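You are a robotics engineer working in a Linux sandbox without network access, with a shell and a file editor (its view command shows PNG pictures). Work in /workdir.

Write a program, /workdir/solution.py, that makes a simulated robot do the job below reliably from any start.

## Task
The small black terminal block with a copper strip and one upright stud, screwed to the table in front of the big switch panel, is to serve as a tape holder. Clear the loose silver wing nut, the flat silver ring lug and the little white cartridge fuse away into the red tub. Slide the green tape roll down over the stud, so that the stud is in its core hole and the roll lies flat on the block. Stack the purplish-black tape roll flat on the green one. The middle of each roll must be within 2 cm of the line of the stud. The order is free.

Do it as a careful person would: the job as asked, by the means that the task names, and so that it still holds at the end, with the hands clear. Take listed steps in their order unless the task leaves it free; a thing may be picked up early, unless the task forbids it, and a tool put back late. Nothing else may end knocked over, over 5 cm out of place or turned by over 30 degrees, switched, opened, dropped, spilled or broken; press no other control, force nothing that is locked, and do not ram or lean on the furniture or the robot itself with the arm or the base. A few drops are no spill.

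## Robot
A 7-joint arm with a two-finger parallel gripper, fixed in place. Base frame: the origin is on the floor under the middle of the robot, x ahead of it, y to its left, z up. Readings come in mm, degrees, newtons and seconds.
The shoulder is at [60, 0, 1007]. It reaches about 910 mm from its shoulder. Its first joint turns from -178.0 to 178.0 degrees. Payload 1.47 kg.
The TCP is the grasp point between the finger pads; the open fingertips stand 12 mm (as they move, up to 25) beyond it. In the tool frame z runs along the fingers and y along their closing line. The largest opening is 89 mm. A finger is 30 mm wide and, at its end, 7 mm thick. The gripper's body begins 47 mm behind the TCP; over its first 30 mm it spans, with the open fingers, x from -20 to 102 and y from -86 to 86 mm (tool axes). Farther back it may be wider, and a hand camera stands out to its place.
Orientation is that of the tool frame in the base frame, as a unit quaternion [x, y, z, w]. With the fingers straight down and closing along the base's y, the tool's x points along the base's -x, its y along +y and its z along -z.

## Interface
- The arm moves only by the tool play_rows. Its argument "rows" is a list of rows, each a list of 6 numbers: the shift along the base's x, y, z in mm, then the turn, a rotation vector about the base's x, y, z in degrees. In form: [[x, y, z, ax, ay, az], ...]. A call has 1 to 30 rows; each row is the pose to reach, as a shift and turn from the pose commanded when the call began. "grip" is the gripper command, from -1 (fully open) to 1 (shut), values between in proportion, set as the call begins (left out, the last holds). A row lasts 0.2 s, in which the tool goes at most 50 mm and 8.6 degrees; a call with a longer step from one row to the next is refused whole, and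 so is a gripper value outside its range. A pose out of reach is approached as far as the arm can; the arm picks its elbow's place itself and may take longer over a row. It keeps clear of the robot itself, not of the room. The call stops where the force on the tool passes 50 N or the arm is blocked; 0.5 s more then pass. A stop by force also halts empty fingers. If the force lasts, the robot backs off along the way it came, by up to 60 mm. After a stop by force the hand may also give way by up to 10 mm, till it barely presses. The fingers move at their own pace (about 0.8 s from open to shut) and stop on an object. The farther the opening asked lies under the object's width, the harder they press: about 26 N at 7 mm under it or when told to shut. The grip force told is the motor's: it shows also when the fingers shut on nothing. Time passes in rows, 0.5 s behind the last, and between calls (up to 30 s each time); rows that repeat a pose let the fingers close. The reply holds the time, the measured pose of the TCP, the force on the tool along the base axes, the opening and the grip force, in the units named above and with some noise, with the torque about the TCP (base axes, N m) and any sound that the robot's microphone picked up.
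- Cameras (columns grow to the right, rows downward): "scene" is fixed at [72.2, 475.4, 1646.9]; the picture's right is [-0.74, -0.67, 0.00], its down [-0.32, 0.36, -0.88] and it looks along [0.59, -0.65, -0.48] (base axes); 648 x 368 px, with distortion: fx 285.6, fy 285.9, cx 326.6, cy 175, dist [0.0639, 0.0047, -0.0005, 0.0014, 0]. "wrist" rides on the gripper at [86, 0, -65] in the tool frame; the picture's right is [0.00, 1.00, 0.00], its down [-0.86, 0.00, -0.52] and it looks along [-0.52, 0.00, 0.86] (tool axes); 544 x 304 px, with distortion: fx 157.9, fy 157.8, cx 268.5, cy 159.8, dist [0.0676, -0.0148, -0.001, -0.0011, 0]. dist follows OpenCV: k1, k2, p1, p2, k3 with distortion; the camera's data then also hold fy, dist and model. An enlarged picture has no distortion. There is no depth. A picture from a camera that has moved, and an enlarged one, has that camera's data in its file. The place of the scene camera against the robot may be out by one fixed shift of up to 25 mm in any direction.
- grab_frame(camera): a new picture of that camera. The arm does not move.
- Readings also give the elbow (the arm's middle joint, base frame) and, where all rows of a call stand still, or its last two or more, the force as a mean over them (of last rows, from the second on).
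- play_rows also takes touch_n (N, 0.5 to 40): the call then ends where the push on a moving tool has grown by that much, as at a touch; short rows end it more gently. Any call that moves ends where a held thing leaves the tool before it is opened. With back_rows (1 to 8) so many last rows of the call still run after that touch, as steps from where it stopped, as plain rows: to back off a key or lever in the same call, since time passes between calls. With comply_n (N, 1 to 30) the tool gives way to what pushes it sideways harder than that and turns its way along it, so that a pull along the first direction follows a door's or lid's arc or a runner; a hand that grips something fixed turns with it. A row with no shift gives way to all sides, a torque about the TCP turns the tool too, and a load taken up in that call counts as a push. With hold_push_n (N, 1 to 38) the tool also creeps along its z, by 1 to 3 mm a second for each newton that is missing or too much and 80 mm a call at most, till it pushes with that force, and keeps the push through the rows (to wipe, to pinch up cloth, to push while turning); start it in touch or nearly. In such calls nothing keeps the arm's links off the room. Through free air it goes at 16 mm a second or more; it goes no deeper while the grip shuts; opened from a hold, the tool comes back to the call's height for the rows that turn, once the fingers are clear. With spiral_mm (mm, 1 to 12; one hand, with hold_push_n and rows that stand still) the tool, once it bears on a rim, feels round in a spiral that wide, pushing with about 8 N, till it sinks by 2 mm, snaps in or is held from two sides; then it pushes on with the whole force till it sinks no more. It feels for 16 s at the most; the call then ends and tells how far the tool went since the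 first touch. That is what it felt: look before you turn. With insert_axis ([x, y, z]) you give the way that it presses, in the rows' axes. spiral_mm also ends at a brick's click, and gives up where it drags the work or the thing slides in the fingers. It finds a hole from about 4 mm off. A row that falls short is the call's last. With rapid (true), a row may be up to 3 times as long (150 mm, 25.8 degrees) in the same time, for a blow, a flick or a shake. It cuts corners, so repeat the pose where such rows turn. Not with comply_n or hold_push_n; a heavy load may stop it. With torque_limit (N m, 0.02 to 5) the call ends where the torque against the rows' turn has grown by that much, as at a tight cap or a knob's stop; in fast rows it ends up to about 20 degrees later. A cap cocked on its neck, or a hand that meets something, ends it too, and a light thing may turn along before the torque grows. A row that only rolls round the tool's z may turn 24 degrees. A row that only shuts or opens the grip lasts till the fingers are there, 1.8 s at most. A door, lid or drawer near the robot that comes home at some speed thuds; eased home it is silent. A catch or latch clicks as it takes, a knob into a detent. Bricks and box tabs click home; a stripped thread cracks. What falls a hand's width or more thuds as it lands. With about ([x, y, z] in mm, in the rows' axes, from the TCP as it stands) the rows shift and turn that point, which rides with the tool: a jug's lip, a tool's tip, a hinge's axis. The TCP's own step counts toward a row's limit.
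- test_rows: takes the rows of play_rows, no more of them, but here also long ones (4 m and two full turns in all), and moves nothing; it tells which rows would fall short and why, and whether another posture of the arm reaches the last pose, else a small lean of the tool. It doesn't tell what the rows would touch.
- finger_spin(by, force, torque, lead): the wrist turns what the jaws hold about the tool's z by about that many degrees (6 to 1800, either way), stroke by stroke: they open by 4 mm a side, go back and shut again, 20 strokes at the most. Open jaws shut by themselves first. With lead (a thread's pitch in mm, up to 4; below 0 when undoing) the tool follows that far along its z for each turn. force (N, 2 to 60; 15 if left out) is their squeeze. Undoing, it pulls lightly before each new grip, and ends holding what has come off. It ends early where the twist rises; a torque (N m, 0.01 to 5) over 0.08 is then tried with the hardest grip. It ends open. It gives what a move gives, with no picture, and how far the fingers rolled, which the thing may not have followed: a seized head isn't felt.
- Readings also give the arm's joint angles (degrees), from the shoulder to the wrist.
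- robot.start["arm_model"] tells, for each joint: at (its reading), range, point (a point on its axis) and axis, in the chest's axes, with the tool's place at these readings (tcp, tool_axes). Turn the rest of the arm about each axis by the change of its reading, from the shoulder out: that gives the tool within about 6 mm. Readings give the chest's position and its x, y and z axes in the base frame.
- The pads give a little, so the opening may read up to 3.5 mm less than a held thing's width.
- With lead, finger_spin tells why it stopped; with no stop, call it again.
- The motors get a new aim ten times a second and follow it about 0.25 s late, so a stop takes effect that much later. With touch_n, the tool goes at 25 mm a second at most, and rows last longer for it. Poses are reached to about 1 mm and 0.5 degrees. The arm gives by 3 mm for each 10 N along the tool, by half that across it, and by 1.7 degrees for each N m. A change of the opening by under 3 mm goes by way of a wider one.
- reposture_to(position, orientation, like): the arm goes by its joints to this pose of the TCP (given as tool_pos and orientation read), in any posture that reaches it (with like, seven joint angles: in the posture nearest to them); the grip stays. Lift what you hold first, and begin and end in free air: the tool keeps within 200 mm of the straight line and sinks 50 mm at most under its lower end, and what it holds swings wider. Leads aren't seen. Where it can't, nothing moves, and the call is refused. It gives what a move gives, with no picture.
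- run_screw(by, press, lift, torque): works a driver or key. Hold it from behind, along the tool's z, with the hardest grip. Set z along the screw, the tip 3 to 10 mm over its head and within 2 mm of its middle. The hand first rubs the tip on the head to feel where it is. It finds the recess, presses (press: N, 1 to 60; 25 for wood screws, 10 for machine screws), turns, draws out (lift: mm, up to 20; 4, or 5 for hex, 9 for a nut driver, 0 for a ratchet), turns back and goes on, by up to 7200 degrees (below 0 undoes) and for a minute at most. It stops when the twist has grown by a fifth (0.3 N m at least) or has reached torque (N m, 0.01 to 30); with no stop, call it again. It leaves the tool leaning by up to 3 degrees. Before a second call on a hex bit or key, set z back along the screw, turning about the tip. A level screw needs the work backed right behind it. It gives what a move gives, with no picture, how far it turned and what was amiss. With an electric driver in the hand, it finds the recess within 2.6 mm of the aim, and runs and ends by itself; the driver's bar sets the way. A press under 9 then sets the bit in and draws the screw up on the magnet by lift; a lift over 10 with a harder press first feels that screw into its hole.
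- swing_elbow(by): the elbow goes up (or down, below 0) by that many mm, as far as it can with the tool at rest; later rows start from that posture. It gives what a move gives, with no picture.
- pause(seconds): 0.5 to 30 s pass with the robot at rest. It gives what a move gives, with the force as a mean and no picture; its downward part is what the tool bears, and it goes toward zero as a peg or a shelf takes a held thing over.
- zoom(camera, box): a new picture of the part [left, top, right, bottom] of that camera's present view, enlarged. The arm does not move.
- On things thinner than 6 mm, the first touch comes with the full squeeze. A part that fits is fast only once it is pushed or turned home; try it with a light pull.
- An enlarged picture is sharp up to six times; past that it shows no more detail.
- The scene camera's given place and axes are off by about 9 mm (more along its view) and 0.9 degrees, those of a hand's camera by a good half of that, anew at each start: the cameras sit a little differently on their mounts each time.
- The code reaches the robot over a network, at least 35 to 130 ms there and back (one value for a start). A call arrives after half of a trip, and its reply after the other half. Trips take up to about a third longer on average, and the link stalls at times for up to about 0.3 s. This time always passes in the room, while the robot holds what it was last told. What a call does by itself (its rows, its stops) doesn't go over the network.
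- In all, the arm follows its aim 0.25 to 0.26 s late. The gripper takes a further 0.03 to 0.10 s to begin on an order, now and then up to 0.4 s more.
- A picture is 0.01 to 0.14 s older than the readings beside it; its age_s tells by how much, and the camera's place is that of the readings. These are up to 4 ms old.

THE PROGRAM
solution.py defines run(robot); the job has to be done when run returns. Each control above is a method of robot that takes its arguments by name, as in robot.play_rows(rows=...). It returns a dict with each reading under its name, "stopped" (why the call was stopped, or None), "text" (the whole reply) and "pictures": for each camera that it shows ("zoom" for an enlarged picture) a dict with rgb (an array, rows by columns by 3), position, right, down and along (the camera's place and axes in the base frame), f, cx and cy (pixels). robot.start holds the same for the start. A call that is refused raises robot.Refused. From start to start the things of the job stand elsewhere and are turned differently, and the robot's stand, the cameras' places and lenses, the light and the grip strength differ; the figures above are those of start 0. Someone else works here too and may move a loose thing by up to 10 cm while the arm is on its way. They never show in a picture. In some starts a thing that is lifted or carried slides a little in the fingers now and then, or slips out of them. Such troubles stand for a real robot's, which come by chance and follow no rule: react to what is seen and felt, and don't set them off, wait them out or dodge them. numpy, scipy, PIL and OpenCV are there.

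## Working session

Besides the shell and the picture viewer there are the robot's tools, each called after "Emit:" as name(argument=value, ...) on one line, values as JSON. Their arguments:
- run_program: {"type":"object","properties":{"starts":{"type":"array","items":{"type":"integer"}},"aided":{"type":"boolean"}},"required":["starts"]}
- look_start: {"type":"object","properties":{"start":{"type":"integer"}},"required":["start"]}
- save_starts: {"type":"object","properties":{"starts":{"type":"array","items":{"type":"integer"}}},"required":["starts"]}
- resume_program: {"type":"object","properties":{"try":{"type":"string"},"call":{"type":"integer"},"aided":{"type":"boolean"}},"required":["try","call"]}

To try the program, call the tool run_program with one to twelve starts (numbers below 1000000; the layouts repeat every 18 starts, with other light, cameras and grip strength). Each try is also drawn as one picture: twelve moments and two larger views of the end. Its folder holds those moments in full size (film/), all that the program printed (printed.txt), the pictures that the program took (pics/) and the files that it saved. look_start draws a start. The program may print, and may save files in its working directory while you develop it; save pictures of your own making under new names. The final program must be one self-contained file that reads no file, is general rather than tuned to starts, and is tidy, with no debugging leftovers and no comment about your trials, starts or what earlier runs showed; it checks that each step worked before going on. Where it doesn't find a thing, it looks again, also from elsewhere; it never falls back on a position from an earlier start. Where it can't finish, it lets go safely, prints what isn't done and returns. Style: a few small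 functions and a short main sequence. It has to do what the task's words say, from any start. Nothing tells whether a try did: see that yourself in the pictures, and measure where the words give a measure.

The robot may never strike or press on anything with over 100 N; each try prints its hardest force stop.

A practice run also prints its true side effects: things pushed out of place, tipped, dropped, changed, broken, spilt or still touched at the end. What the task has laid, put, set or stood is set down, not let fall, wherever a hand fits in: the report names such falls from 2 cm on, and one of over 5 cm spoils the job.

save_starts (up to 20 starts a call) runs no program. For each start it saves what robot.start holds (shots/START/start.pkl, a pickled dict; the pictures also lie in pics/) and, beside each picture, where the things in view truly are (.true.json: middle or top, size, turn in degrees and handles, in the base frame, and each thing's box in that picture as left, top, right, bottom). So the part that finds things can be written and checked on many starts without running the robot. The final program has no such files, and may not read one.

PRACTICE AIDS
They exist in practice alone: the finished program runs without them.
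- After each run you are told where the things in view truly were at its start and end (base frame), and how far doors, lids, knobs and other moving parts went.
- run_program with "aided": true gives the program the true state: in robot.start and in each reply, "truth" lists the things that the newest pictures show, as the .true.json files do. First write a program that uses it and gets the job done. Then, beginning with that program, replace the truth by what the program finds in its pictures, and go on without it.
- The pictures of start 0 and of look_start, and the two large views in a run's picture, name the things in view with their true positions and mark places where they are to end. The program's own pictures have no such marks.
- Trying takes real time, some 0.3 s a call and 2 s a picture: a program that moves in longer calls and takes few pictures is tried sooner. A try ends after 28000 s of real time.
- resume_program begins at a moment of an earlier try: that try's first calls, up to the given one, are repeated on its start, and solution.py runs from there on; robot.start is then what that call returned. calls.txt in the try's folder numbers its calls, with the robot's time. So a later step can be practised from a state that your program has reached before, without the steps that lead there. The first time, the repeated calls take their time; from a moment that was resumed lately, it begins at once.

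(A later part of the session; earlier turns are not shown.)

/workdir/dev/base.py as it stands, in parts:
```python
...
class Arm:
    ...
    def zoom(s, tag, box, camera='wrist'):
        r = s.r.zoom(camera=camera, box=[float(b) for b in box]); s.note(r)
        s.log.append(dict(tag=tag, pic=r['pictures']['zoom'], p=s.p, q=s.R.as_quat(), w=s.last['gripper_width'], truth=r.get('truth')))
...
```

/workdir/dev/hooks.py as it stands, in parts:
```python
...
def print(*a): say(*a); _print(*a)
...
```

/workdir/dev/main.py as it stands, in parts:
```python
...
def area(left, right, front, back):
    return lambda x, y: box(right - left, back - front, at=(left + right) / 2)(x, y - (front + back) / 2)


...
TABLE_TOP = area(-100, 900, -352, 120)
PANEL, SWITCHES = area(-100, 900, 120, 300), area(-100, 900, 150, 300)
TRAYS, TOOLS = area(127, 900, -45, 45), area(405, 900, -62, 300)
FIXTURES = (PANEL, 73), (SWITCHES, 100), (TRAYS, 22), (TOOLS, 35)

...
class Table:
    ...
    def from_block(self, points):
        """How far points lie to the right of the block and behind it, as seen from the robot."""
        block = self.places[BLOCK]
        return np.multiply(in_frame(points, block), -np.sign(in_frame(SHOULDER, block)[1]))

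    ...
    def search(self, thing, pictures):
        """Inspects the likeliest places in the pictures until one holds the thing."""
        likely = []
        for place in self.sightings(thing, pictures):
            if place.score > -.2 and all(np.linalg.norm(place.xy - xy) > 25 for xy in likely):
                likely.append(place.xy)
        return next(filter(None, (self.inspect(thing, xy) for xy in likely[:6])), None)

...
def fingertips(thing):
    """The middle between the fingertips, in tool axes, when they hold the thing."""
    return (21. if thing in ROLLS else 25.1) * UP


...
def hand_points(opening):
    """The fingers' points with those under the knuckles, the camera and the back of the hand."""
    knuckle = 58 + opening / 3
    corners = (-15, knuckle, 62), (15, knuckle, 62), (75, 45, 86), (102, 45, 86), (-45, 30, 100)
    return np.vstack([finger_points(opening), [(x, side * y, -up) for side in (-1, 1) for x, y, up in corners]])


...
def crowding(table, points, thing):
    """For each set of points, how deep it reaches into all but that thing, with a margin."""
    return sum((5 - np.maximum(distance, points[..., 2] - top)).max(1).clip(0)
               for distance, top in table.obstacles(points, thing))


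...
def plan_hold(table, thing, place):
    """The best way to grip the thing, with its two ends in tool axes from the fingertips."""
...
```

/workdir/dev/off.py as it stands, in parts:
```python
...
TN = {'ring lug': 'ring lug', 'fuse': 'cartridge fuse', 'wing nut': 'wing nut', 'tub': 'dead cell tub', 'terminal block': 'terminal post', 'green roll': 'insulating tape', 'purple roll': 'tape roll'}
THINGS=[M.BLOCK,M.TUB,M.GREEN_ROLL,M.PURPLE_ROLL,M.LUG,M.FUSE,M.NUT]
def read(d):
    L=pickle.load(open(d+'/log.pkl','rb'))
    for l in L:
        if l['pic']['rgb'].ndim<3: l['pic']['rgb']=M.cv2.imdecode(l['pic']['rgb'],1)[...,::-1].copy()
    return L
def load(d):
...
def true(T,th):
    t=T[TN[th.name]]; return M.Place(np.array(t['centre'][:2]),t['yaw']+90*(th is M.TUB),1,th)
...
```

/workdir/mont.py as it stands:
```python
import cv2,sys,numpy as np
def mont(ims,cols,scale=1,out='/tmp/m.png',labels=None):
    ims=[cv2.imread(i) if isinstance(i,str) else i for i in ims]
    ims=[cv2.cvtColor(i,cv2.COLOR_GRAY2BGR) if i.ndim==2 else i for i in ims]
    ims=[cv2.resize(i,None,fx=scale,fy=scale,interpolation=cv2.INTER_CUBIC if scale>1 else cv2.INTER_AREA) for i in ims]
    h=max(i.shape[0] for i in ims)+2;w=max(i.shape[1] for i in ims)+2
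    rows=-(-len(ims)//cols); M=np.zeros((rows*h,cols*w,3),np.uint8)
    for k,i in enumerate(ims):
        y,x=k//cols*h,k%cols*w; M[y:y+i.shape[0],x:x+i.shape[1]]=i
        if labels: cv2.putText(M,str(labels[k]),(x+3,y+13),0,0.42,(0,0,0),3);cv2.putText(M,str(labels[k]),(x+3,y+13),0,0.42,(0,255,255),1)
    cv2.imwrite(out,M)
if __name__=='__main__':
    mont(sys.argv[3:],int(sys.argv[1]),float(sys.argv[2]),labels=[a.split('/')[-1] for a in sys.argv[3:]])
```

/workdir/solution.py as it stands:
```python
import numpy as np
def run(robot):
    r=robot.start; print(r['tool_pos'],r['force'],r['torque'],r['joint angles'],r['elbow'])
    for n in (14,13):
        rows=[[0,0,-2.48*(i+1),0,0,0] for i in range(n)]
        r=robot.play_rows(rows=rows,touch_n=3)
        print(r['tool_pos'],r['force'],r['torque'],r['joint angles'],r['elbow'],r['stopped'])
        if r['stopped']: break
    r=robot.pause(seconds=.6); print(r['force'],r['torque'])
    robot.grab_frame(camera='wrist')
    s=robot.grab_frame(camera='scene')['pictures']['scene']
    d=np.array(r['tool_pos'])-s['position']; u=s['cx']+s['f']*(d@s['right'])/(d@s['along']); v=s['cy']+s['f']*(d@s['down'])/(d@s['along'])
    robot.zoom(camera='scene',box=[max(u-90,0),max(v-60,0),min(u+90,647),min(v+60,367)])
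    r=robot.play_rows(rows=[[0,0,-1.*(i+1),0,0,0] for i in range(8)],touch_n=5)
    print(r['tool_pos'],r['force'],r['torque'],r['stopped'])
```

View /tmp/m.png

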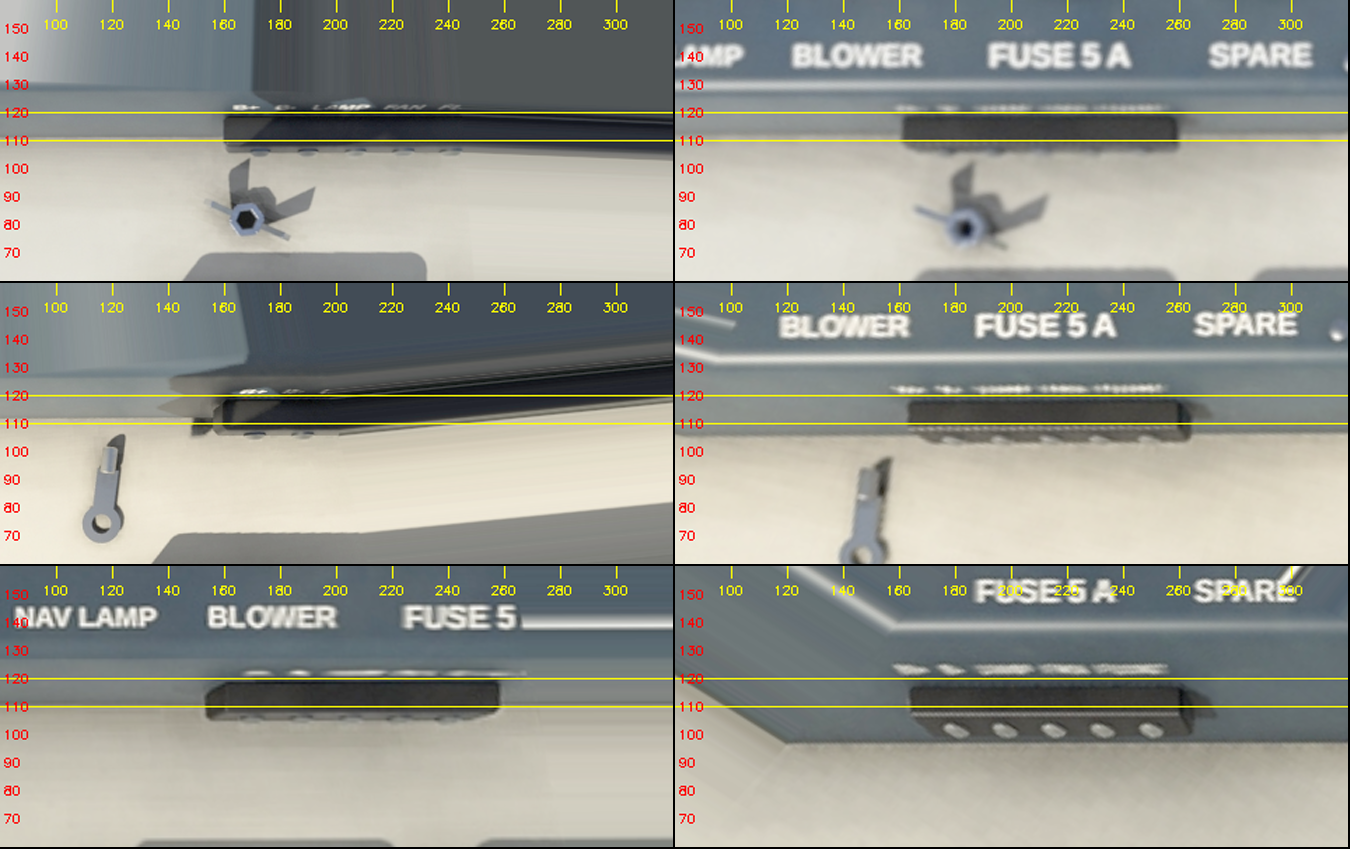

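```bash
cd /workdir/dev; python3 - <<'EOF'
s=open('main.py').read()
s=s.replace("""PANEL, SWITCHES = area(-100, 900, 120, 300), area(-100, 900, 150, 300)
""","""PANEL, SWITCHES, TERMINALS = area(-100, 900, 120, 300), area(-100, 900, 150, 300), area(160, 260, 107, 300)
""")
s=s.replace("FIXTURES = (PANEL, 73), (SWITCHES, 100), (TRAYS, 22)","FIXTURES = (PANEL, 73), (SWITCHES, 100), (TERMINALS, 46), (TRAYS, 22)")
open('main.py','w').write(s)
EOF
awk 'length>120' main.py
python3 - <<'EOF'
from off import *
import glob,json
# planned grasps for every layout, from the true places
for k in range(18):
    T={}
    for f in glob.glob(f'../runs/0*_start*/log.pkl'):
        if int(f.split('start')[1].split('/')[0])%18==k and int(f.split('/')[2][:3])>=11:
            try: t,P,T,L=load(f[:-8])
            except Exception: continue
            if all(TN[th.name] in T for th in THINGS): break
    if not all(TN[th.name] in T for th in THINGS): print(k,'no data'); continue
    t.places={th:true(T,th) for th in THINGS}; out=[]
    for th in M.PARTS+M.ROLLS:
        h=M.plan_hold(t,th,t.places[th]); tips=h.position+h.rotation.apply(M.fingertips(th))
        c=M.crowding(t,(tips+h.rotation.apply(M.hand_points(h.opening)))[None],th)[0]
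        out.append('%s %s p%d c%.1f'%(th.name[:4],t.from_block(t.places[th].xy).round(0),-round(h.rotation.as_euler('ZYX',degrees=True)[1]),c))
        del t.places[th]
    print(k,' | '.join(out))
EOF
```

```text
0 ring [ 188. -159.] p15 c0.0 | fuse [ 39. -73.] p15 c0.0 | wing [  14. -245.] p15 c0.0 | gree [  24. -155.] p10 c0.0 | purp [ 141. -265.] p10 c0.0
1 ring [ 130. -124.] p15 c0.0 | fuse [82. 16.] p15 c0.0 | wing [  62. -227.] p-15 c0.0 | gree [  18. -162.] p10 c0.0 | purp [ 215. -285.] p10 c0.0
2 ring [ 247. -231.] p15 c0.0 | fuse [-57.  71.] p15 c0.0 | wing [170.  82.] p15 c1.8 | gree [  12. -131.] p10 c0.0 | purp [ -38. -277.] p10 c0.0
3 ring [  52. -289.] p15 c0.0 | fuse [-55.  35.] p15 c0.0 | wing [ 347. -284.] p-15 c0.0 | gree [  16. -141.] p10 c0.0 | purp [ 139. -208.] p10 c0.0
4 ring [117.  84.] p20 c0.0 | fuse [88. 16.] p15 c0.0 | wing [ 151. -132.] p-15 c0.0 | gree [  28. -118.] p10 c0.0 | purp [ -24. -252.] p10 c0.0
5 ring [ 197. -210.] p15 c0.0 | fuse [ 91. -40.] p15 c0.0 | wing [ 412. -176.] p15 c0.0 | gree [  16. -146.] p10 c0.0 | purp [ -19. -279.] p10 c0.0
6 ring [ 42. -91.] p15 c0.0 | fuse [87. 62.] p35 c0.0 | wing [ 363. -277.] p15 c0.0 | gree [  30. -170.] p20 c0.0 | purp [ 217. -103.] p20 c0.0
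7 ring [   9. -271.] p15 c0.0 | fuse [ 79. -44.] p15 c0.0 | wing [ 321. -165.] p15 c0.0 | gree [  28. -123.] p20 c0.0 | purp [  91. -290.] p20 c0.0
8 ring [ 270. -317.] p15 c0.0 | fuse [ 36. -94.] p15 c0.0 | wing [ 415. -278.] p15 c0.0 | gree [  41. -169.] p10 c0.0 | purp [ 108. -270.] p10 c0.0
9 ring [ 295. -303.] p15 c0.0 | fuse [139. -85.] p15 c0.0 | wing [ 250. -229.] p-15 c0.0 | gree [  12. -133.] p10 c0.0 | purp [ 155. -209.] p10 c0.0
10 ring [ 221. -335.] p15 c0.0 | fuse [ 46. -76.] p15 c0.0 | wing [110. -91.] p-15 c0.0 | gree [  41. -187.] p10 c0.0 | purp [ 321. -136.] p10 c0.0
11 ring [ 184. -309.] p15 c0.0 | fuse [ 28. -77.] p15 c0.0 | wing [ 352. -290.] p-15 c0.0 | gree [  16. -157.] p20 c0.0 | purp [ 208. -229.] p20 c0.0
12 ring [  58. -260.] p15 c0.0 | fuse [45. 74.] p30 c0.2 | wing [  99. -328.] p-15 c0.0 | gree [  47. -174.] p10 c0.0 | purp [ 164. -227.] p10 c0.0
13 ring [ 267. -312.] p15 c0.0 | fuse [-13.  59.] p15 c0.0 | wing [ 454. -198.] p15 c0.0 | gree [  30. -170.] p10 c0.0 | purp [ 141. -116.] p10 c0.0
14 ring [-46. -64.] p15 c0.0 | fuse [62. 90.] p15 c0.0 | wing [ 339. -265.] p-15 c0.0 | gree [  45. -175.] p10 c0.0 | purp [ -17. -331.] p10 c0.0
15 ring [   6. -269.] p15 c0.0 | fuse [81. 22.] p15 c0.0 | wing [ 408. -290.] p-15 c0.0 | gree [  11. -148.] p10 c0.0 | purp [ 340. -169.] p10 c0.0
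16 ring [366. -94.] p15 c0.0 | fuse [31. 42.] p15 c0.0 | wing [ 101. -154.] p-15 c0.0 | gree [  13. -141.] p10 c0.0 | purp [ 225. -192.] p10 c0.0
17 ring [112.  84.] p20 c0.0 | fuse [-39. -84.] p15 c0.0 | wing [ 60. -77.] p15 c0.0 | gree [  43. -170.] p10 c0.0 | purp [ 265. -322.] p10 c0.0
```

```bash
cd /workdir/dev; python3 - <<'EOF'
import ast,re,collections
s=open('main.py').read(); t=ast.parse(s)
loads=collections.Counter(n.id for n in ast.walk(t) if isinstance(n,ast.Name) and isinstance(n.ctx,ast.Load))
attrs=collections.Counter(n.attr for n in ast.walk(t) if isinstance(n,ast.Attribute) and isinstance(n.ctx,ast.Load))
stores={n.id for n in ast.walk(t) if isinstance(n,ast.Name) and isinstance(n.ctx,ast.Store)}|{n.name for n in ast.walk(t) if isinstance(n,(ast.FunctionDef,ast.ClassDef))}
print('unused',[n for n in stores if not loads[n] and not attrs[n]])
print('longest',sorted(((n.end_lineno-n.lineno+1,n.name) for n in ast.walk(t) if isinstance(n,ast.FunctionDef)),reverse=True)[:5])
print([l for l in s.split('\n') if re.search(r'open\(|pickle|truth|start \d|trial',l)])
EOF
cp main.py ../solution.py; cp main.py main_v5.py; cd ..; python3 -c "import solution"
```

```text
unused ['__init__', 'run', '_']
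longest [(19, 'pick_up'), (19, 'move'), (18, 'calibrate'), (17, 'stow'), (17, 'stack')]
[]
```

Emit:
run_program(starts=[108,109,110,113,115,116,117,118,121,122,124,125])

```text
start 108: the program ran to its end; ended at 248 s after 149 calls; force stops 0; side effects: none; picture: runs/036_start108/film.png
truly, at the start (base frame, mm): wing nut middle [495.0, -14.0, 949.0], turned 114.0 degrees; dead cell tub middle [483.0, -314.0, 962.0], turned 42.0 degrees; ring lug middle [581.0, -188.0, 943.0], turned 60.0 degrees; cartridge fuse middle [667.0, -39.0, 943.0], turned -35.0 degrees; insulating tape middle [585.0, -24.0, 949.0], turned -33.0 degrees; terminal post middle [740.0, 0.0, 953.0], turned -90.0 degrees; tape roll middle [475.0, -141.0, 950.0], turned -77.0 degrees
truly, at the end (base frame, mm): wing nut middle [472.0, -309.0, 958.0], turned 136.0 degrees; dead cell tub middle [483.0, -314.0, 962.0], turned 42.0 degrees; ring lug middle [479.0, -305.0, 947.0], turned -50.0 degrees; cartridge fuse middle [469.0, -320.0, 947.0], turned -53.0 degrees; insulating tape middle [740.0, 0.0, 964.0], turned -32.0 degrees; terminal post middle [740.0, 0.0, 953.0], turned -90.0 degrees; tape roll middle [739.0, -1.0, 984.0], turned -58.0 degrees; AA cell middle [717.0, -320.0, 951.0], turned -90.0 degrees; machine screw middle [724.0, -196.0, 948.0], turned -92.0 degrees; AA cell middle [740.0, -320.0, 951.0], turned -90.0 degrees; cell tray middle [740.0, -320.0, 951.0], turned -90.0 degrees; machine screw middle [722.0, -154.0, 948.0], turned -102.0 degrees; screw tray middle [740.0, -180.0, 951.0], turned -90.0 degrees; AA cell middle [763.0, -320.0, 951.0], turned -90.0 degrees; machine screw middle [757.0, -196.0, 948.0], turned -72.0 degrees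; machine screw middle [755.0, -154.0, 948.0], turned -82.0 degrees
truly, parts that move: test key slides from 0 (shut) to 3 (open) mm: -0 at the start, -0 to -0 on the way, -0 at the end; main switch turns from 0 (shut) to 90 (open) degrees: 0 at the start, 0 to 0 on the way, 0 at the end; nav lamp switch turns from -15 (shut) to 15 (open) degrees: -15 at the start, -15 to -15 on the way, -15 at the end; top tool cabinet drawer slides from 0 (shut) to 375 (open) mm: 0 at the start, 0 to 0 on the way, 0 at the end

start 109: the program ran to its end; ended at 281 s after 167 calls; force stops 0; side effects: none; picture: runs/036_start109/film.png
truly, at the start (base frame, mm): wing nut middle [513.0, -12.0, 949.0], turned -8.0 degrees; dead cell tub middle [441.0, -275.0, 962.0], turned 160.0 degrees; ring lug middle [616.0, -80.0, 943.0], turned 134.0 degrees; insulating tape middle [578.0, 32.0, 949.0], turned 90.0 degrees; terminal post middle [740.0, 50.0, 953.0], turned -90.0 degrees; tape roll middle [455.0, -165.0, 950.0], turned 166.0 degrees
truly, at the end (base frame, mm): wing nut middle [458.0, -267.0, 955.0], turned -110.0 degrees; dead cell tub middle [441.0, -275.0, 962.0], turned 160.0 degrees; ring lug middle [440.0, -278.0, 947.0], turned 70.0 degrees; cartridge fuse middle [424.0, -267.0, 947.0], turned 70.0 degrees; insulating tape middle [741.0, 49.0, 964.0], turned 94.0 degrees; terminal post middle [740.0, 50.0, 953.0], turned -90.0 degrees; tape roll middle [739.0, 51.0, 984.0], turned -170.0 degrees; machine screw middle [724.0, -146.0, 948.0], turned -92.0 degrees; AA cell middle [740.0, -270.0, 951.0], turned -90.0 degrees; cell tray middle [740.0, -270.0, 951.0], turned -90.0 degrees; machine screw middle [722.0, -104.0, 948.0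], turned -102.0 degrees; screw tray middle [740.0, -130.0, 951.0], turned -90.0 degrees; AA cell middle [763.0, -270.0, 951.0], turned -90.0 degrees; machine screw middle [757.0, -146.0, 948.0], turned -72.0 degrees
truly, parts that move: blower switch turns from -15 (shut) to 15 (open) degrees: -15 at the start, -15 to -15 on the way, -15 at the end; test key slides from 0 (shut) to 3 (open) mm: -0 at the start, -0 to -0 on the way, -0 at the end; minus contact slides from 0 (shut) to 4 (open) mm: -0 at the start, -0 to -0 on the way, -0 at the end; nav lamp switch turns from -15 (shut) to 15 (open) degrees: -15 at the start, -15 to -15 on the way, -15 at the end; main switch turns from 0 (shut) to 90 (open) degrees: 0 at the start, 0 to 0 on the way, 0 at the end; top tool cabinet drawer slides from 0 (shut) to 375 (open) mm: 0 at the start, 0 to 0 on the way, 0 at the end; float switch turns from 0 (shut) to 35 (open) degrees: -0 at the start, -0 to -0 on the way, -0 at the end
Setback: stopped in row 2: the held thing left the tool; the commanded pose is now the measured one

start 110: the program ran to its end; ended at 258 s after 149 calls; force stops 0; side effects: none; picture: runs/036_start110/film.png
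truly, at the start (base frame, mm): wing nut middle [560.0, 461.0, 949.0], turned 111.0 degrees; dead cell tub middle [478.0, 68.0, 962.0], turned 80.0 degrees; ring lug middle [394.0, 185.0, 943.0], turned 119.0 degrees; cartridge fuse middle [392.0, 613.0, 943.0], turned -150.0 degrees; insulating tape middle [298.0, 422.0, 949.0], turned -43.0 degrees; terminal post middle [382.0, 523.0, 953.0], turned -45.0 degrees; tape roll middle [159.0, 354.0, 950.0], turned 84.0 degrees; AA cell middle [592.0, 281.0, 951.0], turned -45.0 degrees; test key middle [706.0, 169.0, 968.0], slid to -0.0 (shut 0.0, open 3.0); AA cell middle [608.0, 297.0, 951.0], turned -45.0 degrees; cell tray middle [608.0, 297.0, 951.0], turned -45.0 degrees
truly, at the end (base frame, mm): wing nut middle [494.0, 65.0, 956.0], turned -5.0 degrees; dead cell tub middle [478.0, 68.0, 962.0], turned 80.0 degrees; ring lug middle [466.0, 68.0, 947.0], turned -11.0 degrees; cartridge fuse middle [475.0, 79.0, 949.0], turned -176.0 degrees; insulating tape middle [382.0, 524.0, 964.0], turned -45.0 degrees; terminal post middle [382.0, 523.0, 953.0], turned -45.0 degrees; tape roll middle [381.0, 523.0, 984.0], turned 72.0 degrees; AA cell middle [592.0, 281.0, 951.0], turned -45.0 degrees; test key middle [706.0, 169.0, 968.0], slid to -0.0 (shut 0.0, open 3.0); AA cell middle [608.0, 297.0, 951.0], turned -45.0 degrees; cell tray middle [608.0, 297.0, 951.0], turned -45.0 degrees; AA cell middle [624.0, 313.0, 951.0], turned -45.0 degrees; machine screw middle [509.0, 374.0, 948.0], turned -47.0 degrees; cell tester middle [721.0, 212.0, 958.0], turned -45.0 degrees; machine screw middle [478.0, 402.0, 948.0], turned -57.0 degrees; screw tray middle [509.0, 396.0, 951.0], turned -45.0 degrees
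truly, parts that move: test key slides from 0 (shut) to 3 (open) mm: -0 at the start, -0 to -0 on the way, -0 at the end; plus contact slides from 0 (shut) to 0 (open) mm: -0 at the start, -0 to -0 on the way, -0 at the end; minus contact slides from 0 (shut) to 4 (open) mm: -0 at the start, -0 to -0 on the way, -0 at the end; main switch turns from 0 (shut) to 90 (open) degrees: 0 at the start, 0 to 0 on the way, 0 at the end; nav lamp switch turns from -15 (shut) to 15 (open) degrees: -15 at the start, -15 to -15 on the way, -15 at the end; blower switch turns from -15 (shut) to 15 (open) degrees: -15 at the start, -15 to -15 on the way, -15 at the end

start 113: the program ran to its end; ended at 260 s after 151 calls; force stops 0; side effects: none; picture: runs/036_start113/film.png
truly, at the start (base frame, mm): wing nut middle [514.0, -412.0, 949.0], turned 157.0 degrees; dead cell tub middle [409.0, -270.0, 962.0], turned -179.0 degrees; ring lug middle [480.0, -197.0, 943.0], turned 138.0 degrees; cartridge fuse middle [650.0, -91.0, 943.0], turned -84.0 degrees; insulating tape middle [544.0, -16.0, 949.0], turned -157.0 degrees; terminal post middle [690.0, 0.0, 953.0], turned -90.0 degrees; tape roll middle [411.0, 19.0, 950.0], turned -53.0 degrees
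truly, at the end (base frame, mm): wing nut middle [410.0, -264.0, 958.0], turned 91.0 degrees; dead cell tub middle [409.0, -270.0, 962.0], turned -179.0 degrees; ring lug middle [409.0, -274.0, 947.0], turned 89.0 degrees; cartridge fuse middle [427.0, -271.0, 947.0], turned -89.0 degrees; insulating tape middle [691.0, 1.0, 964.0], turned -159.0 degrees; terminal post middle [690.0, 0.0, 953.0], turned -90.0 degrees; tape roll middle [692.0, 0.0, 984.0], turned -53.0 degrees; machine screw middle [675.0, -196.0, 948.0], turned -92.0 degrees; machine screw middle [672.0, -154.0, 948.0], turned -102.0 degrees; screw tray middle [690.0, -180.0, 951.0], turned -90.0 degrees; AA cell middle [690.0, -320.0, 951.0], turned -90.0 degrees; cell tray middle [690.0, -320.0, 951.0], turned -90.0 degrees; machine screw middle [708.0, -196.0, 948.0], turned -72.0 degrees; machine screw middle [705.0, -154.0, 948.0], turned -82.0 degrees; AA cell middle [713.0, -320.0, 951.0], turned -90.0 degrees
truly, parts that move: test key slides from 0 (shut) to 3 (open) mm: -0 at the start, -0 to -0 on the way, -0 at the end; blower switch turns from -15 (shut) to 15 (open) degrees: -15 at the start, -15 to -15 on the way, -15 at the end; nav lamp switch turns from -15 (shut) to 15 (open) degrees: -15 at the start, -15 to -15 on the way, -15 at the end; minus contact slides from 0 (shut) to 4 (open) mm: -0 at the start, -0 to -0 on the way, -0 at the end; main switch turns from 0 (shut) to 90 (open) degrees: 0 at the start, 0 to 0 on the way, 0 at the end; top tool cabinet drawer slides from 0 (shut) to 375 (open) mm: 0 at the start, 0 to 0 on the way, 0 at the end; float switch turns from 0 (shut) to 35 (open) degrees: -0 at the start, -0 to -0 on the way, -0 at the end

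start 115: the program ran to its end; ended at 256 s after 150 calls; force stops 0; side effects: none; picture: runs/036_start115/film.png
truly, at the start (base frame, mm): wing nut middle [625.0, -371.0, 949.0], turned -24.0 degrees; dead cell tub middle [540.0, -248.0, 962.0], turned -41.0 degrees; ring lug middle [519.0, -59.0, 943.0], turned 146.0 degrees; cartridge fuse middle [746.0, -129.0, 943.0], turned 126.0 degrees; insulating tape middle [667.0, -78.0, 949.0], turned -21.0 degrees; terminal post middle [790.0, -50.0, 953.0], turned -90.0 degrees; tape roll middle [500.0, -141.0, 950.0], turned -85.0 degrees
truly, at the end (base frame, mm): wing nut middle [519.0, -250.0, 952.0], turned 48.0 degrees; dead cell tub middle [539.0, -247.0, 962.0], turned -42.0 degrees; ring lug middle [544.0, -244.0, 947.0], turned -131.0 degrees; cartridge fuse middle [551.0, -261.0, 947.0], turned -132.0 degrees; insulating tape middle [789.0, -51.0, 964.0], turned -16.0 degrees; terminal post middle [790.0, -50.0, 953.0], turned -90.0 degrees; tape roll middle [789.0, -50.0, 984.0], turned -69.0 degrees; machine screw middle [772.0, -204.0, 948.0], turned -102.0 degrees; machine screw middle [774.0, -246.0, 948.0], turned -92.0 degrees; screw tray middle [790.0, -230.0, 951.0], turned -90.0 degrees; AA cell middle [767.0, -370.0, 951.0], turned -90.0 degrees; machine screw middle [805.0, -204.0, 948.0], turned -82.0 degrees; machine screw middle [807.0, -246.0, 948.0], turned -72.0 degrees; AA cell middle [790.0, -370.0, 951.0], turned -90.0 degrees; cell tray middle [790.0, -370.0, 951.0], turned -90.0 degrees; AA cell middle [813.0, -370.0, 951.0], turned -90.0 degrees
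truly, parts that move: main switch turns from 0 (shut) to 90 (open) degrees: 0 at the start, 0 to 0 on the way, 0 at the end; nav lamp switch turns from -15 (shut) to 15 (open) degrees: -15 at the start, -15 to -15 on the way, -15 at the end; blower switch turns from -15 (shut) to 15 (open) degrees: -15 at the start, -15 to -15 on the way, -15 at the end; test key slides from 0 (shut) to 3 (open) mm: -0 at the start, -0 to -0 on the way, -0 at the end; blower fan turns from 0 (shut) to 360 (open) degrees: 0 at the start, 0 to 0 on the way, 0 at the end

start 116: the program ran to its end; ended at 270 s after 164 calls; force stops 0; side effects: none; picture: runs/036_start116/film.png
truly, at the start (base frame, mm): wing nut middle [462.0, -415.0, 949.0], turned -34.0 degrees; dead cell tub middle [438.0, -493.0, 962.0], turned -95.0 degrees; ring lug middle [423.0, -270.0, 943.0], turned 108.0 degrees; cartridge fuse middle [646.0, -36.0, 943.0], turned 162.0 degrees; insulating tape middle [571.0, -41.0, 949.0], turned -67.0 degrees; terminal post middle [740.0, 0.0, 953.0], turned -90.0 degrees; tape roll middle [470.0, -108.0, 950.0], turned 119.0 degrees
truly, at the end (base frame, mm): wing nut middle [458.0, -498.0, 958.0], turned 10.0 degrees; dead cell tub middle [438.0, -493.0, 962.0], turned -95.0 degrees; ring lug middle [442.0, -494.0, 947.0], turned 173.0 degrees; cartridge fuse middle [434.0, -493.0, 953.0], turned 175.0 degrees; insulating tape middle [740.0, 0.0, 964.0], turned -70.0 degrees; terminal post middle [740.0, 0.0, 953.0], turned -90.0 degrees; tape roll middle [741.0, 2.0, 984.0], turned 129.0 degrees; test key middle [718.0, -480.0, 968.0], slid to -0.0 (shut 0.0, open 3.0); AA cell middle [717.0, -320.0, 951.0], turned -90.0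 degrees; cell tester middle [760.0, -460.0, 958.0], turned -90.0 degrees; AA cell middle [740.0, -320.0, 951.0], turned -90.0 degrees; cell tray middle [740.0, -320.0, 951.0], turned -90.0 degrees; minus contact middle [795.0, -432.0, 969.0], slid to -0.0 (shut 0.0, open 4.0); AA cell middle [763.0, -320.0, 951.0], turned -90.0 degrees
truly, parts that move: main switch turns from 0 (shut) to 90 (open) degrees: 0 at the start, 0 to 0 on the way, 0 at the end; nav lamp switch turns from -15 (shut) to 15 (open) degrees: -15 at the start, -15 to -15 on the way, -15 at the end; blower switch turns from -15 (shut) to 15 (open) degrees: -15 at the start, -15 to -15 on the way, -15 at the end; test key slides from 0 (shut) to 3 (open) mm: -0 at the start, -0 to -0 on the way, -0 at the end; minus contact slides from 0 (shut) to 4 (open) mm: -0 at the start, -0 to -0 on the way, -0 at the end
Setback: the fingers did not get hold of the wing nut

start 117: the program ran to its end; ended at 261 s after 152 calls; force stops 0; side effects: none; picture: runs/036_start117/film.png
truly, at the start (base frame, mm): wing nut middle [511.0, -200.0, 949.0], turned -149.0 degrees; dead cell tub middle [535.0, -495.0, 962.0], turned -160.0 degrees; ring lug middle [438.0, -245.0, 943.0], turned 176.0 degrees; cartridge fuse middle [655.0, -89.0, 943.0], turned -154.0 degrees; insulating tape middle [607.0, 38.0, 949.0], turned -23.0 degrees; terminal post middle [740.0, 50.0, 953.0], turned -90.0 degrees; tape roll middle [531.0, -105.0, 950.0], turned 88.0 degrees
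truly, at the end (base frame, mm): wing nut middle [600.0, -488.0, 950.0], turned 113.0 degrees; dead cell tub middle [613.0, -485.0, 962.0], turned -157.0 degrees; ring lug middle [616.0, -491.0, 947.0], turned 111.0 degrees; cartridge fuse middle [629.0, -482.0, 947.0], turned 108.0 degrees; insulating tape middle [740.0, 50.0, 964.0], turned -18.0 degrees; terminal post middle [740.0, 50.0, 953.0], turned -90.0 degrees; tape roll middle [740.0, 50.0, 984.0], turned 102.0 degrees; test key middle [718.0, -430.0, 968.0], slid to -0.0 (shut 0.0, open 3.0); cell tester middle [760.0, -410.0, 958.0], turned -90.0 degrees; plus contact middle [795.0, -438.0, 969.0], slid to -0.0 (shut 0.0, open 0.0); minus contact middle [795.0, -382.0, 969.0], slid to -0.0 (shut 0.0, open 4.0); AA cell middle [717.0, -270.0, 951.0], turned -90.0 degrees; battery cable stub middle [720.0, -630.0, 950.0], turned -82.0 degrees; AA cell middle [740.0, -270.0, 951.0], turned -90.0 degrees; cell tray middle [740.0, -270.0, 951.0], turned -90.0 degrees; AA cell middle [763.0, -270.0, 951.0], turned -90.0 degrees
truly, parts that move: nav lamp switch turns from -15 (shut) to 15 (open) degrees: -15 at the start, -15 to -15 on the way, -15 at the end; main switch turns from 0 (shut) to 90 (open) degrees: 0 at the start, 0 to 0 on the way, 0 at the end; blower switch turns from -15 (shut) to 15 (open) degrees: -15 at the start, -15 to -15 on the way, -15 at the end; test key slides from 0 (shut) to 3 (open) mm: -0 at the start, -0 to -0 on the way, -0 at the end; minus contact slides from 0 (shut) to 4 (open) mm: -0 at the start, -0 to -0 on the way, -0 at the end; plus contact slides from 0 (shut) to 0 (open) mm: -0 at the start, -0 to -0 on the way, -0 at the end

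start 118: the program ran to its end; ended at 269 s after 161 calls; force stops 0; side effects: none; picture: runs/036_start118/film.png
truly, at the start (base frame, mm): wing nut middle [502.0, 347.0, 949.0], turned -52.0 degrees; dead cell tub middle [618.0, -46.0, 962.0], turned -122.0 degrees; ring lug middle [407.0, 96.0, 943.0], turned -177.0 degrees; cartridge fuse middle [467.0, 403.0, 943.0], turned 153.0 degrees; insulating tape middle [385.0, 328.0, 949.0], turned 168.0 degrees; terminal post middle [488.0, 488.0, 953.0], turned -45.0 degrees; tape roll middle [619.0, 165.0, 950.0], turned -135.0 degrees
truly, at the end (base frame, mm): wing nut middle [610.0, -36.0, 960.0], turned 140.0 degrees; dead cell tub middle [618.0, -47.0, 962.0], turned -122.0 degrees; ring lug middle [622.0, -49.0, 947.0], turned 149.0 degrees; cartridge fuse middle [622.0, -40.0, 949.0], turned 140.0 degrees; insulating tape middle [489.0, 488.0, 964.0], turned 168.0 degrees; terminal post middle [488.0, 488.0, 953.0], turned -45.0 degrees; tape roll middle [488.0, 488.0, 984.0], turned -107.0 degrees; test key middle [812.0, 133.0, 968.0], slid to -0.0 (shut 0.0, open 3.0); AA cell middle [698.0, 246.0, 951.0], turned -45.0 degrees; AA cell middle [714.0, 262.0, 951.0], turned -45.0 degrees; cell tray middle [714.0, 262.0, 951.0], turned -45.0 degrees; cell tester middle [827.0, 177.0, 958.0], turned -45.0 degrees; AA cell middle [730.0, 278.0, 951.0], turned -45.0 degrees; minus contact middle [832.0, 221.0, 969.0], slid to -0.0 (shut 0.0, open 4.0)
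truly, parts that move: test key slides from 0 (shut) to 3 (open) mm: -0 at the start, -0 to -0 on the way, -0 at the end; plus contact slides from 0 (shut) to 0 (open) mm: -0 at the start, -0 to -0 on the way, -0 at the end; minus contact slides from 0 (shut) to 4 (open) mm: -0 at the start, -0 to -0 on the way, -0 at the end; blower switch turns from -15 (shut) to 15 (open) degrees: -15 at the start, -15 to -15 on the way, -15 at the end; nav lamp switch turns from -15 (shut) to 15 (open) degrees: -15 at the start, -15 to -15 on the way, -15 at the end; main switch turns from 0 (shut) to 90 (open) degrees: 0 at the start, 0 to 0 on the way, 0 at the end; float switch turns from 0 (shut) to 35 (open) degrees: -0 at the start, -0 to -0 on the way, -0 at the end
Setback: the fingers did not get hold of the green roll

start 121: the program ran to its end; ended at 292 s after 179 calls; force stops 0; side effects: none; picture: runs/036_start121/film.png
truly, at the start (base frame, mm): wing nut middle [492.0, -454.0, 949.0], turned -165.0 degrees; dead cell tub middle [570.0, -257.0, 962.0], turned -169.0 degrees; ring lug middle [378.0, -267.0, 943.0], turned -7.0 degrees; cartridge fuse middle [749.0, 13.0, 943.0], turned 159.0 degrees; insulating tape middle [520.0, -30.0, 949.0], turned -90.0 degrees; terminal post middle [690.0, 0.0, 953.0], turned -90.0 degrees; tape roll middle [574.0, -141.0, 950.0], turned -7.0 degrees
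truly, at the end (base frame, mm): wing nut middle [570.0, -247.0, 965.0], turned 101.0 degrees; dead cell tub middle [570.0, -257.0, 962.0], turned -169.0 degrees; ring lug middle [569.0, -248.0, 946.0], turned -78.0 degrees; cartridge fuse middle [571.0, -255.0, 953.0], turned 102.0 degrees; insulating tape middle [690.0, -1.0, 964.0], turned -90.0 degrees; terminal post middle [690.0, 0.0, 953.0], turned -90.0 degrees; tape roll middle [690.0, 0.0, 984.0], turned 13.0 degrees; machine screw middle [675.0, -196.0, 948.0], turned -92.0 degrees; AA cell middle [667.0, -320.0, 951.0], turned -90.0 degrees; machine screw middle [672.0, -154.0, 948.0], turned -102.0 degrees; screw tray middle [690.0, -180.0, 951.0], turned -90.0 degrees; AA cell middle [690.0, -320.0, 951.0], turned -90.0 degrees; machine screw middle [708.0, -196.0, 948.0], turned -72.0 degrees; cell tray middle [690.0, -320.0, 951.0], turned -90.0 degrees; machine screw middle [705.0, -154.0, 948.0], turned -82.0 degrees; AA cell middle [713.0, -320.0, 951.0], turned -90.0 degrees
truly, parts that move: top tool cabinet drawer slides from 0 (shut) to 375 (open) mm: 0 at the start, 0 to 0 on the way, 0 at the end; main switch turns from 0 (shut) to 90 (open) degrees: 0 at the start, 0 to 0 on the way, 0 at the end; nav lamp switch turns from -15 (shut) to 15 (open) degrees: -15 at the start, -15 to -15 on the way, -15 at the end; blower switch turns from -15 (shut) to 15 (open) degrees: -15 at the start, -15 to -15 on the way, -15 at the end; blower fan turns from 0 (shut) to 360 (open) degrees: 0 at the start, 0 to 0 on the way, 0 at the end; test key slides from 0 (shut) to 3 (open) mm: -0 at the start, -0 to -0 on the way, -0 at the end; minus contact slides from 0 (shut) to 4 (open) mm: -0 at the start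, -0 to -0 on the way, -0 at the end
Setback: stopped in row 7: the held thing left the tool; the commanded pose is now the measured one
Setback: the fingers did not get hold of the wing nut

start 122: the program ran to its end; ended at 248 s after 148 calls; force stops 0; side effects: none; picture: runs/036_start122/film.png
truly, at the start (base frame, mm): wing nut middle [434.0, 96.0, 949.0], turned -70.0 degrees; dead cell tub middle [388.0, 305.0, 962.0], turned -105.0 degrees; ring lug middle [304.0, 510.0, 943.0], turned 120.0 degrees; cartridge fuse middle [489.0, 543.0, 943.0], turned -144.0 degrees; insulating tape middle [290.0, 368.0, 949.0], turned 49.0 degrees; terminal post middle [382.0, 523.0, 953.0], turned -45.0 degrees; tape roll middle [136.0, 301.0, 950.0], turned -44.0 degrees; machine screw middle [478.0, 402.0, 948.0], turned -57.0 degrees; machine screw middle [509.0, 374.0, 948.0], turned -47.0 degrees; machine screw middle [501.0, 425.0, 948.0], turned -37.0 degrees; screw tray middle [509.0, 396.0, 951.0], turned -45.0 degrees; machine screw middle [532.0, 398.0, 948.0], turned -27.0 degrees; AA cell middle [592.0, 281.0, 951.0], turned -45.0 degrees; nav lamp switch middle [572.0, 572.0, 1020.0], turned to -15.0 degrees (shut -15.0, open 15.0); AA cell middle [608.0, 297.0, 951.0], turned -45.0 degrees; main switch middle [527.0, 633.0, 1028.0], turned to 0.0 degrees (shut 0.0, open 90.0)
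truly, at the end (base frame, mm): wing nut middle [371.0, 300.0, 957.0], turned -4.0 degrees; dead cell tub middle [388.0, 304.0, 962.0], turned -106.0 degrees; ring lug middle [380.0, 306.0, 947.0], turned -16.0 degrees; cartridge fuse middle [383.0, 286.0, 947.0], turned 165.0 degrees; insulating tape middle [382.0, 523.0, 964.0], turned 48.0 degrees; terminal post middle [382.0, 523.0, 953.0], turned -45.0 degrees; tape roll middle [381.0, 523.0, 984.0], turned -65.0 degrees; machine screw middle [478.0, 402.0, 948.0], turned -57.0 degrees; machine screw middle [509.0, 374.0, 948.0], turned -47.0 degrees; screw tray middle [509.0, 396.0, 951.0], turned -45.0 degrees; machine screw middle [501.0, 425.0, 948.0], turned -37.0 degrees; machine screw middle [532.0, 398.0, 948.0], turned -27.0 degrees; AA cell middle [592.0, 281.0, 951.0], turned -45.0 degrees; AA cell middle [608.0, 297.0, 951.0], turned -45.0 degrees; cell tray middle [608.0, 297.0, 951.0], turned -45.0 degrees; AA cell middle [624.0, 313.0, 951.0], turned -45.0 degrees
truly, parts that move: nav lamp switch turns from -15 (shut) to 15 (open) degrees: -15 at the start, -15 to -15 on the way, -15 at the end; main switch turns from 0 (shut) to 90 (open) degrees: 0 at the start, 0 to 0 on the way, 0 at the end; test key slides from 0 (shut) to 3 (open) mm: -0 at the start, -0 to -0 on the way, -0 at the end; plus contact slides from 0 (shut) to 0 (open) mm: -0 at the start, -0 to -0 on the way, -0 at the end; minus contact slides from 0 (shut) to 4 (open) mm: -0 at the start, -0 to -0 on the way, -0 at the end; blower switch turns from -15 (shut) to 15 (open) degrees: -15 at the start, -15 to -15 on the way, -15 at the end

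start 124: the program ran to its end; ended at 279 s after 165 calls; force stops 0; side effects: none; picture: runs/036_start124/film.png
truly, at the start (base frame, mm): wing nut middle [536.0, -101.0, 949.0], turned -104.0 degrees; dead cell tub middle [412.0, -423.0, 962.0], turned -167.0 degrees; ring lug middle [596.0, -367.0, 943.0], turned -95.0 degrees; insulating tape middle [549.0, -13.0, 949.0], turned -4.0 degrees; terminal post middle [690.0, 0.0, 953.0], turned -90.0 degrees; tape roll middle [498.0, -225.0, 950.0], turned -128.0 degrees
truly, at the end (base frame, mm): wing nut middle [395.0, -408.0, 955.0], turned 103.0 degrees; dead cell tub middle [412.0, -423.0, 962.0], turned -167.0 degrees; ring lug middle [410.0, -413.0, 947.0], turned -76.0 degrees; cartridge fuse middle [410.0, -415.0, 952.0], turned -78.0 degrees; insulating tape middle [688.0, -1.0, 964.0], turned -4.0 degrees; terminal post middle [690.0, 0.0, 953.0], turned -90.0 degrees; tape roll middle [690.0, 0.0, 984.0], turned -98.0 degrees; AA cell middle [667.0, -320.0, 951.0], turned -90.0 degrees; AA cell middle [690.0, -320.0, 951.0], turned -90.0 degrees; cell tray middle [690.0, -320.0, 951.0], turned -90.0 degrees; AA cell middle [713.0, -320.0, 951.0], turned -90.0 degrees; cell tester middle [710.0, -460.0, 958.0], turned -90.0 degrees; machine screw middle [674.0, -196.0, 948.0], turned -92.0 degrees; machine screw middle [672.0, -154.0, 948.0], turned -102.0 degrees; screw tray middle [690.0, -180.0, 951.0], turned -90.0 degrees
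truly, parts that move: top tool cabinet drawer slides from 0 (shut) to 375 (open) mm: 0 at the start, 0 to 0 on the way, 0 at the end; main switch turns from 0 (shut) to 90 (open) degrees: 0 at the start, 0 to 0 on the way, 0 at the end; nav lamp switch turns from -15 (shut) to 15 (open) degrees: -15 at the start, -15 to -15 on the way, -15 at the end; blower switch turns from -15 (shut) to 15 (open) degrees: -15 at the start, -15 to -15 on the way, -15 at the end; float switch turns from 0 (shut) to 35 (open) degrees: -0 at the start, -0 to -0 on the way, -0 at the end; test key slides from 0 (shut) to 3 (open) mm: -0 at the start, -0 to -0 on the way, -0 at the end; minus contact slides from 0 (shut) to 4 (open) mm: -0 at the start, -0 to -0 on the way, -0 at the end
Setback: the fingers did not get hold of the ring lug

start 125: the program ran to its end; ended at 274 s after 163 calls; force stops 0; side effects: none; picture: runs/036_start125/film.png
truly, at the start (base frame, mm): wing nut middle [426.0, -440.0, 949.0], turned -63.0 degrees; dead cell tub middle [226.0, -612.0, 962.0], turned -50.0 degrees; ring lug middle [503.0, -591.0, 943.0], turned 148.0 degrees; cartridge fuse middle [491.0, -365.0, 943.0], turned -99.0 degrees; insulating tape middle [372.0, -362.0, 949.0], turned 180.0 degrees; terminal post middle [523.0, -452.0, 953.0], turned -135.0 degrees; tape roll middle [108.0, -412.0, 950.0], turned -137.0 degrees
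truly, at the end (base frame, mm): wing nut middle [226.0, -601.0, 956.0], turned -111.0 degrees; dead cell tub middle [226.0, -612.0, 962.0], turned -50.0 degrees; ring lug middle [224.0, -614.0, 947.0], turned 38.0 degrees; cartridge fuse middle [236.0, -626.0, 947.0], turned -142.0 degrees; insulating tape middle [524.0, -453.0, 964.0], turned -175.0 degrees; terminal post middle [523.0, -452.0, 953.0], turned -135.0 degrees; tape roll middle [523.0, -452.0, 984.0], turned -102.0 degrees; AA cell middle [281.0, -663.0, 951.0], turned -135.0 degrees; AA cell middle [297.0, -679.0, 951.0], turned -135.0 degrees; cell tray middle [297.0, -679.0, 951.0], turned -135.0 degrees; machine screw middle [374.0, -580.0, 948.0], turned -137.0 degrees; AA cell middle [313.0, -695.0, 951.0], turned -135.0 degrees; screw tray middle [396.0, -580.0, 951.0], turned -135.0 degrees; machine screw middle [402.0, -549.0, 948.0], turned -147.0 degrees; machine screw middle [397.0, -603.0, 948.0], turned -117.0 degrees; test key middle [168.0, -776.0, 968.0], slid to -0.0 (shut 0.0, open 3.0)
truly, parts that move: main switch turns from 0 (shut) to 90 (open) degrees: 0 at the start, 0 to 0 on the way, 0 at the end; nav lamp switch turns from -15 (shut) to 15 (open) degrees: -15 at the start, -15 to -15 on the way, -15 at the end; blower switch turns from -15 (shut) to 15 (open) degrees: -15 at the start, -15 to -15 on the way, -15 at the end; test key slides from 0 (shut) to 3 (open) mm: -0 at the start, -0 to -0 on the way, -0 at the end; plus contact slides from 0 (shut) to 0 (open) mm: -0 at the start, -0 to -0 on the way, -0 at the end; minus contact slides from 0 (shut) to 4 (open) mm: -0 at the start, -0 to -0 on the way, -0 at the end
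Setback: stopped in row 1: the held thing left the tool; the commanded pose is now the measured one
```

```bash
cd /workdir/dev; cat > ends.py <<'EOF'
import numpy as np
# start: nut, tub(+yaw), lug, fuse, green, post, purple
E={108:[(472,-309,958),(483,-314,42),(479,-305,947),(469,-320,947),(740,0,964),(740,0),(739,-1,984)],
109:[(458,-267,955),(441,-275,160),(440,-278,947),(424,-267,947),(741,49,964),(740,50),(739,51,984)],
110:[(494,65,956),(478,68,80),(466,68,947),(475,79,949),(382,524,964),(382,523),(381,523,984)],
113:[(410,-264,958),(409,-270,-179),(409,-274,947),(427,-271,947),(691,1,964),(690,0),(692,0,984)],
115:[(519,-250,952),(539,-247,-42),(544,-244,947),(551,-261,947),(789,-51,964),(790,-50),(789,-50,984)],
116:[(458,-498,958),(438,-493,-95),(442,-494,947),(434,-493,953),(740,0,964),(740,0),(741,2,984)],
117:[(600,-488,950),(613,-485,-157),(616,-491,947),(629,-482,947),(740,50,964),(740,50),(740,50,984)],
118:[(610,-36,960),(618,-47,-122),(622,-49,947),(622,-40,949),(489,488,964),(488,488),(488,488,984)],
121:[(570,-247,965),(570,-257,-169),(569,-248,946),(571,-255,953),(690,-1,964),(690,0),(690,0,984)],
122:[(371,300,957),(388,304,-106),(380,306,947),(383,286,947),(382,523,964),(382,523),(381,523,984)],
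124:[(395,-408,955),(412,-423,-167),(410,-413,947),(410,-415,952),(688,-1,964),(690,0),(690,0,984)],
125:[(226,-601,956),(226,-612,-50),(224,-614,947),(236,-626,947),(524,-453,964),(523,-452),(523,-452,984)]}
for s,(n,t,l,f,g,b,p) in E.items():
    a=np.radians(t[2]); R=np.array([[np.cos(a),np.sin(a)],[-np.sin(a),np.cos(a)]])
    q=[np.r_[R@np.subtract(x[:2],t[:2]),x[2]].round().astype(int).tolist() for x in (n,l,f)]
    ok=all(abs(x)<25 and abs(y)<42 and z<985 for x,y,z in q)
    print(s,'in tub',ok,q,'green %.1f z%d purple %.1f z%d'%(np.hypot(*np.subtract(g[:2],b)),g[2],np.hypot(*np.subtract(p[:2],b)),p[2]))
EOF
python3 ends.py; python3 - <<'EOF'
import cv2,glob,numpy as np
from mont import mont
ims=[];lab=[]
for d in sorted(glob.glob('../runs/036_start*')):
    f=sorted(glob.glob(d+'/pics/*zoom.png'))
    for x in f[-3:-1]:
        i=cv2.imread(x); h,w=i.shape[:2]; ims.append(cv2.resize(i[:,w//2-h//2-30:w//2+h//2+30],(240,200))); lab.append(d[-3:])
mont(ims,6,1,labels=lab)
EOF
```

```text
108 in tub True [[-5, 11, 958], [3, 9, 947], [-14, 5, 947]] green 0.0 z964 purple 1.4 z984
109 in tub True [[-13, -13, 955], [0, 3, 947], [19, -2, 947]] green 1.4 z964 purple 1.4 z984
110 in tub True [[0, -16, 956], [-2, 12, 947], [10, 5, 949]] green 1.0 z964 purple 1.0 z984
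113 in tub True [[-1, -6, 958], [0, 4, 947], [-18, 1, 947]] green 1.4 z964 purple 2.0 z984
115 in tub True [[-13, -16, 952], [2, 6, 947], [18, -2, 947]] green 1.4 z964 purple 1.0 z984
116 in tub True [[3, 20, 958], [1, 4, 947], [0, -4, 953]] green 0.0 z964 purple 2.2 z984
117 in tub True [[13, -2, 950], [0, 7, 947], [-16, 3, 947]] green 0.0 z964 purple 0.0 z984
118 in tub True [[-5, -13, 960], [0, 4, 947], [-8, 0, 949]] green 1.0 z964 purple 0.0 z984
121 in tub True [[-2, -10, 965], [-1, -9, 946], [-1, -2, 953]] green 1.0 z964 purple 0.0 z984
122 in tub True [[9, -15, 957], [0, -8, 947], [19, 0, 947]] green 0.0 z964 purple 1.0 z984
124 in tub True [[13, -18, 955], [0, -10, 947], [0, -8, 952]] green 2.2 z964 purple 0.0 z984
125 in tub True [[-8, 7, 956], [0, -3, 947], [17, -1, 947]] green 1.4 z964 purple 0.0 z984
```

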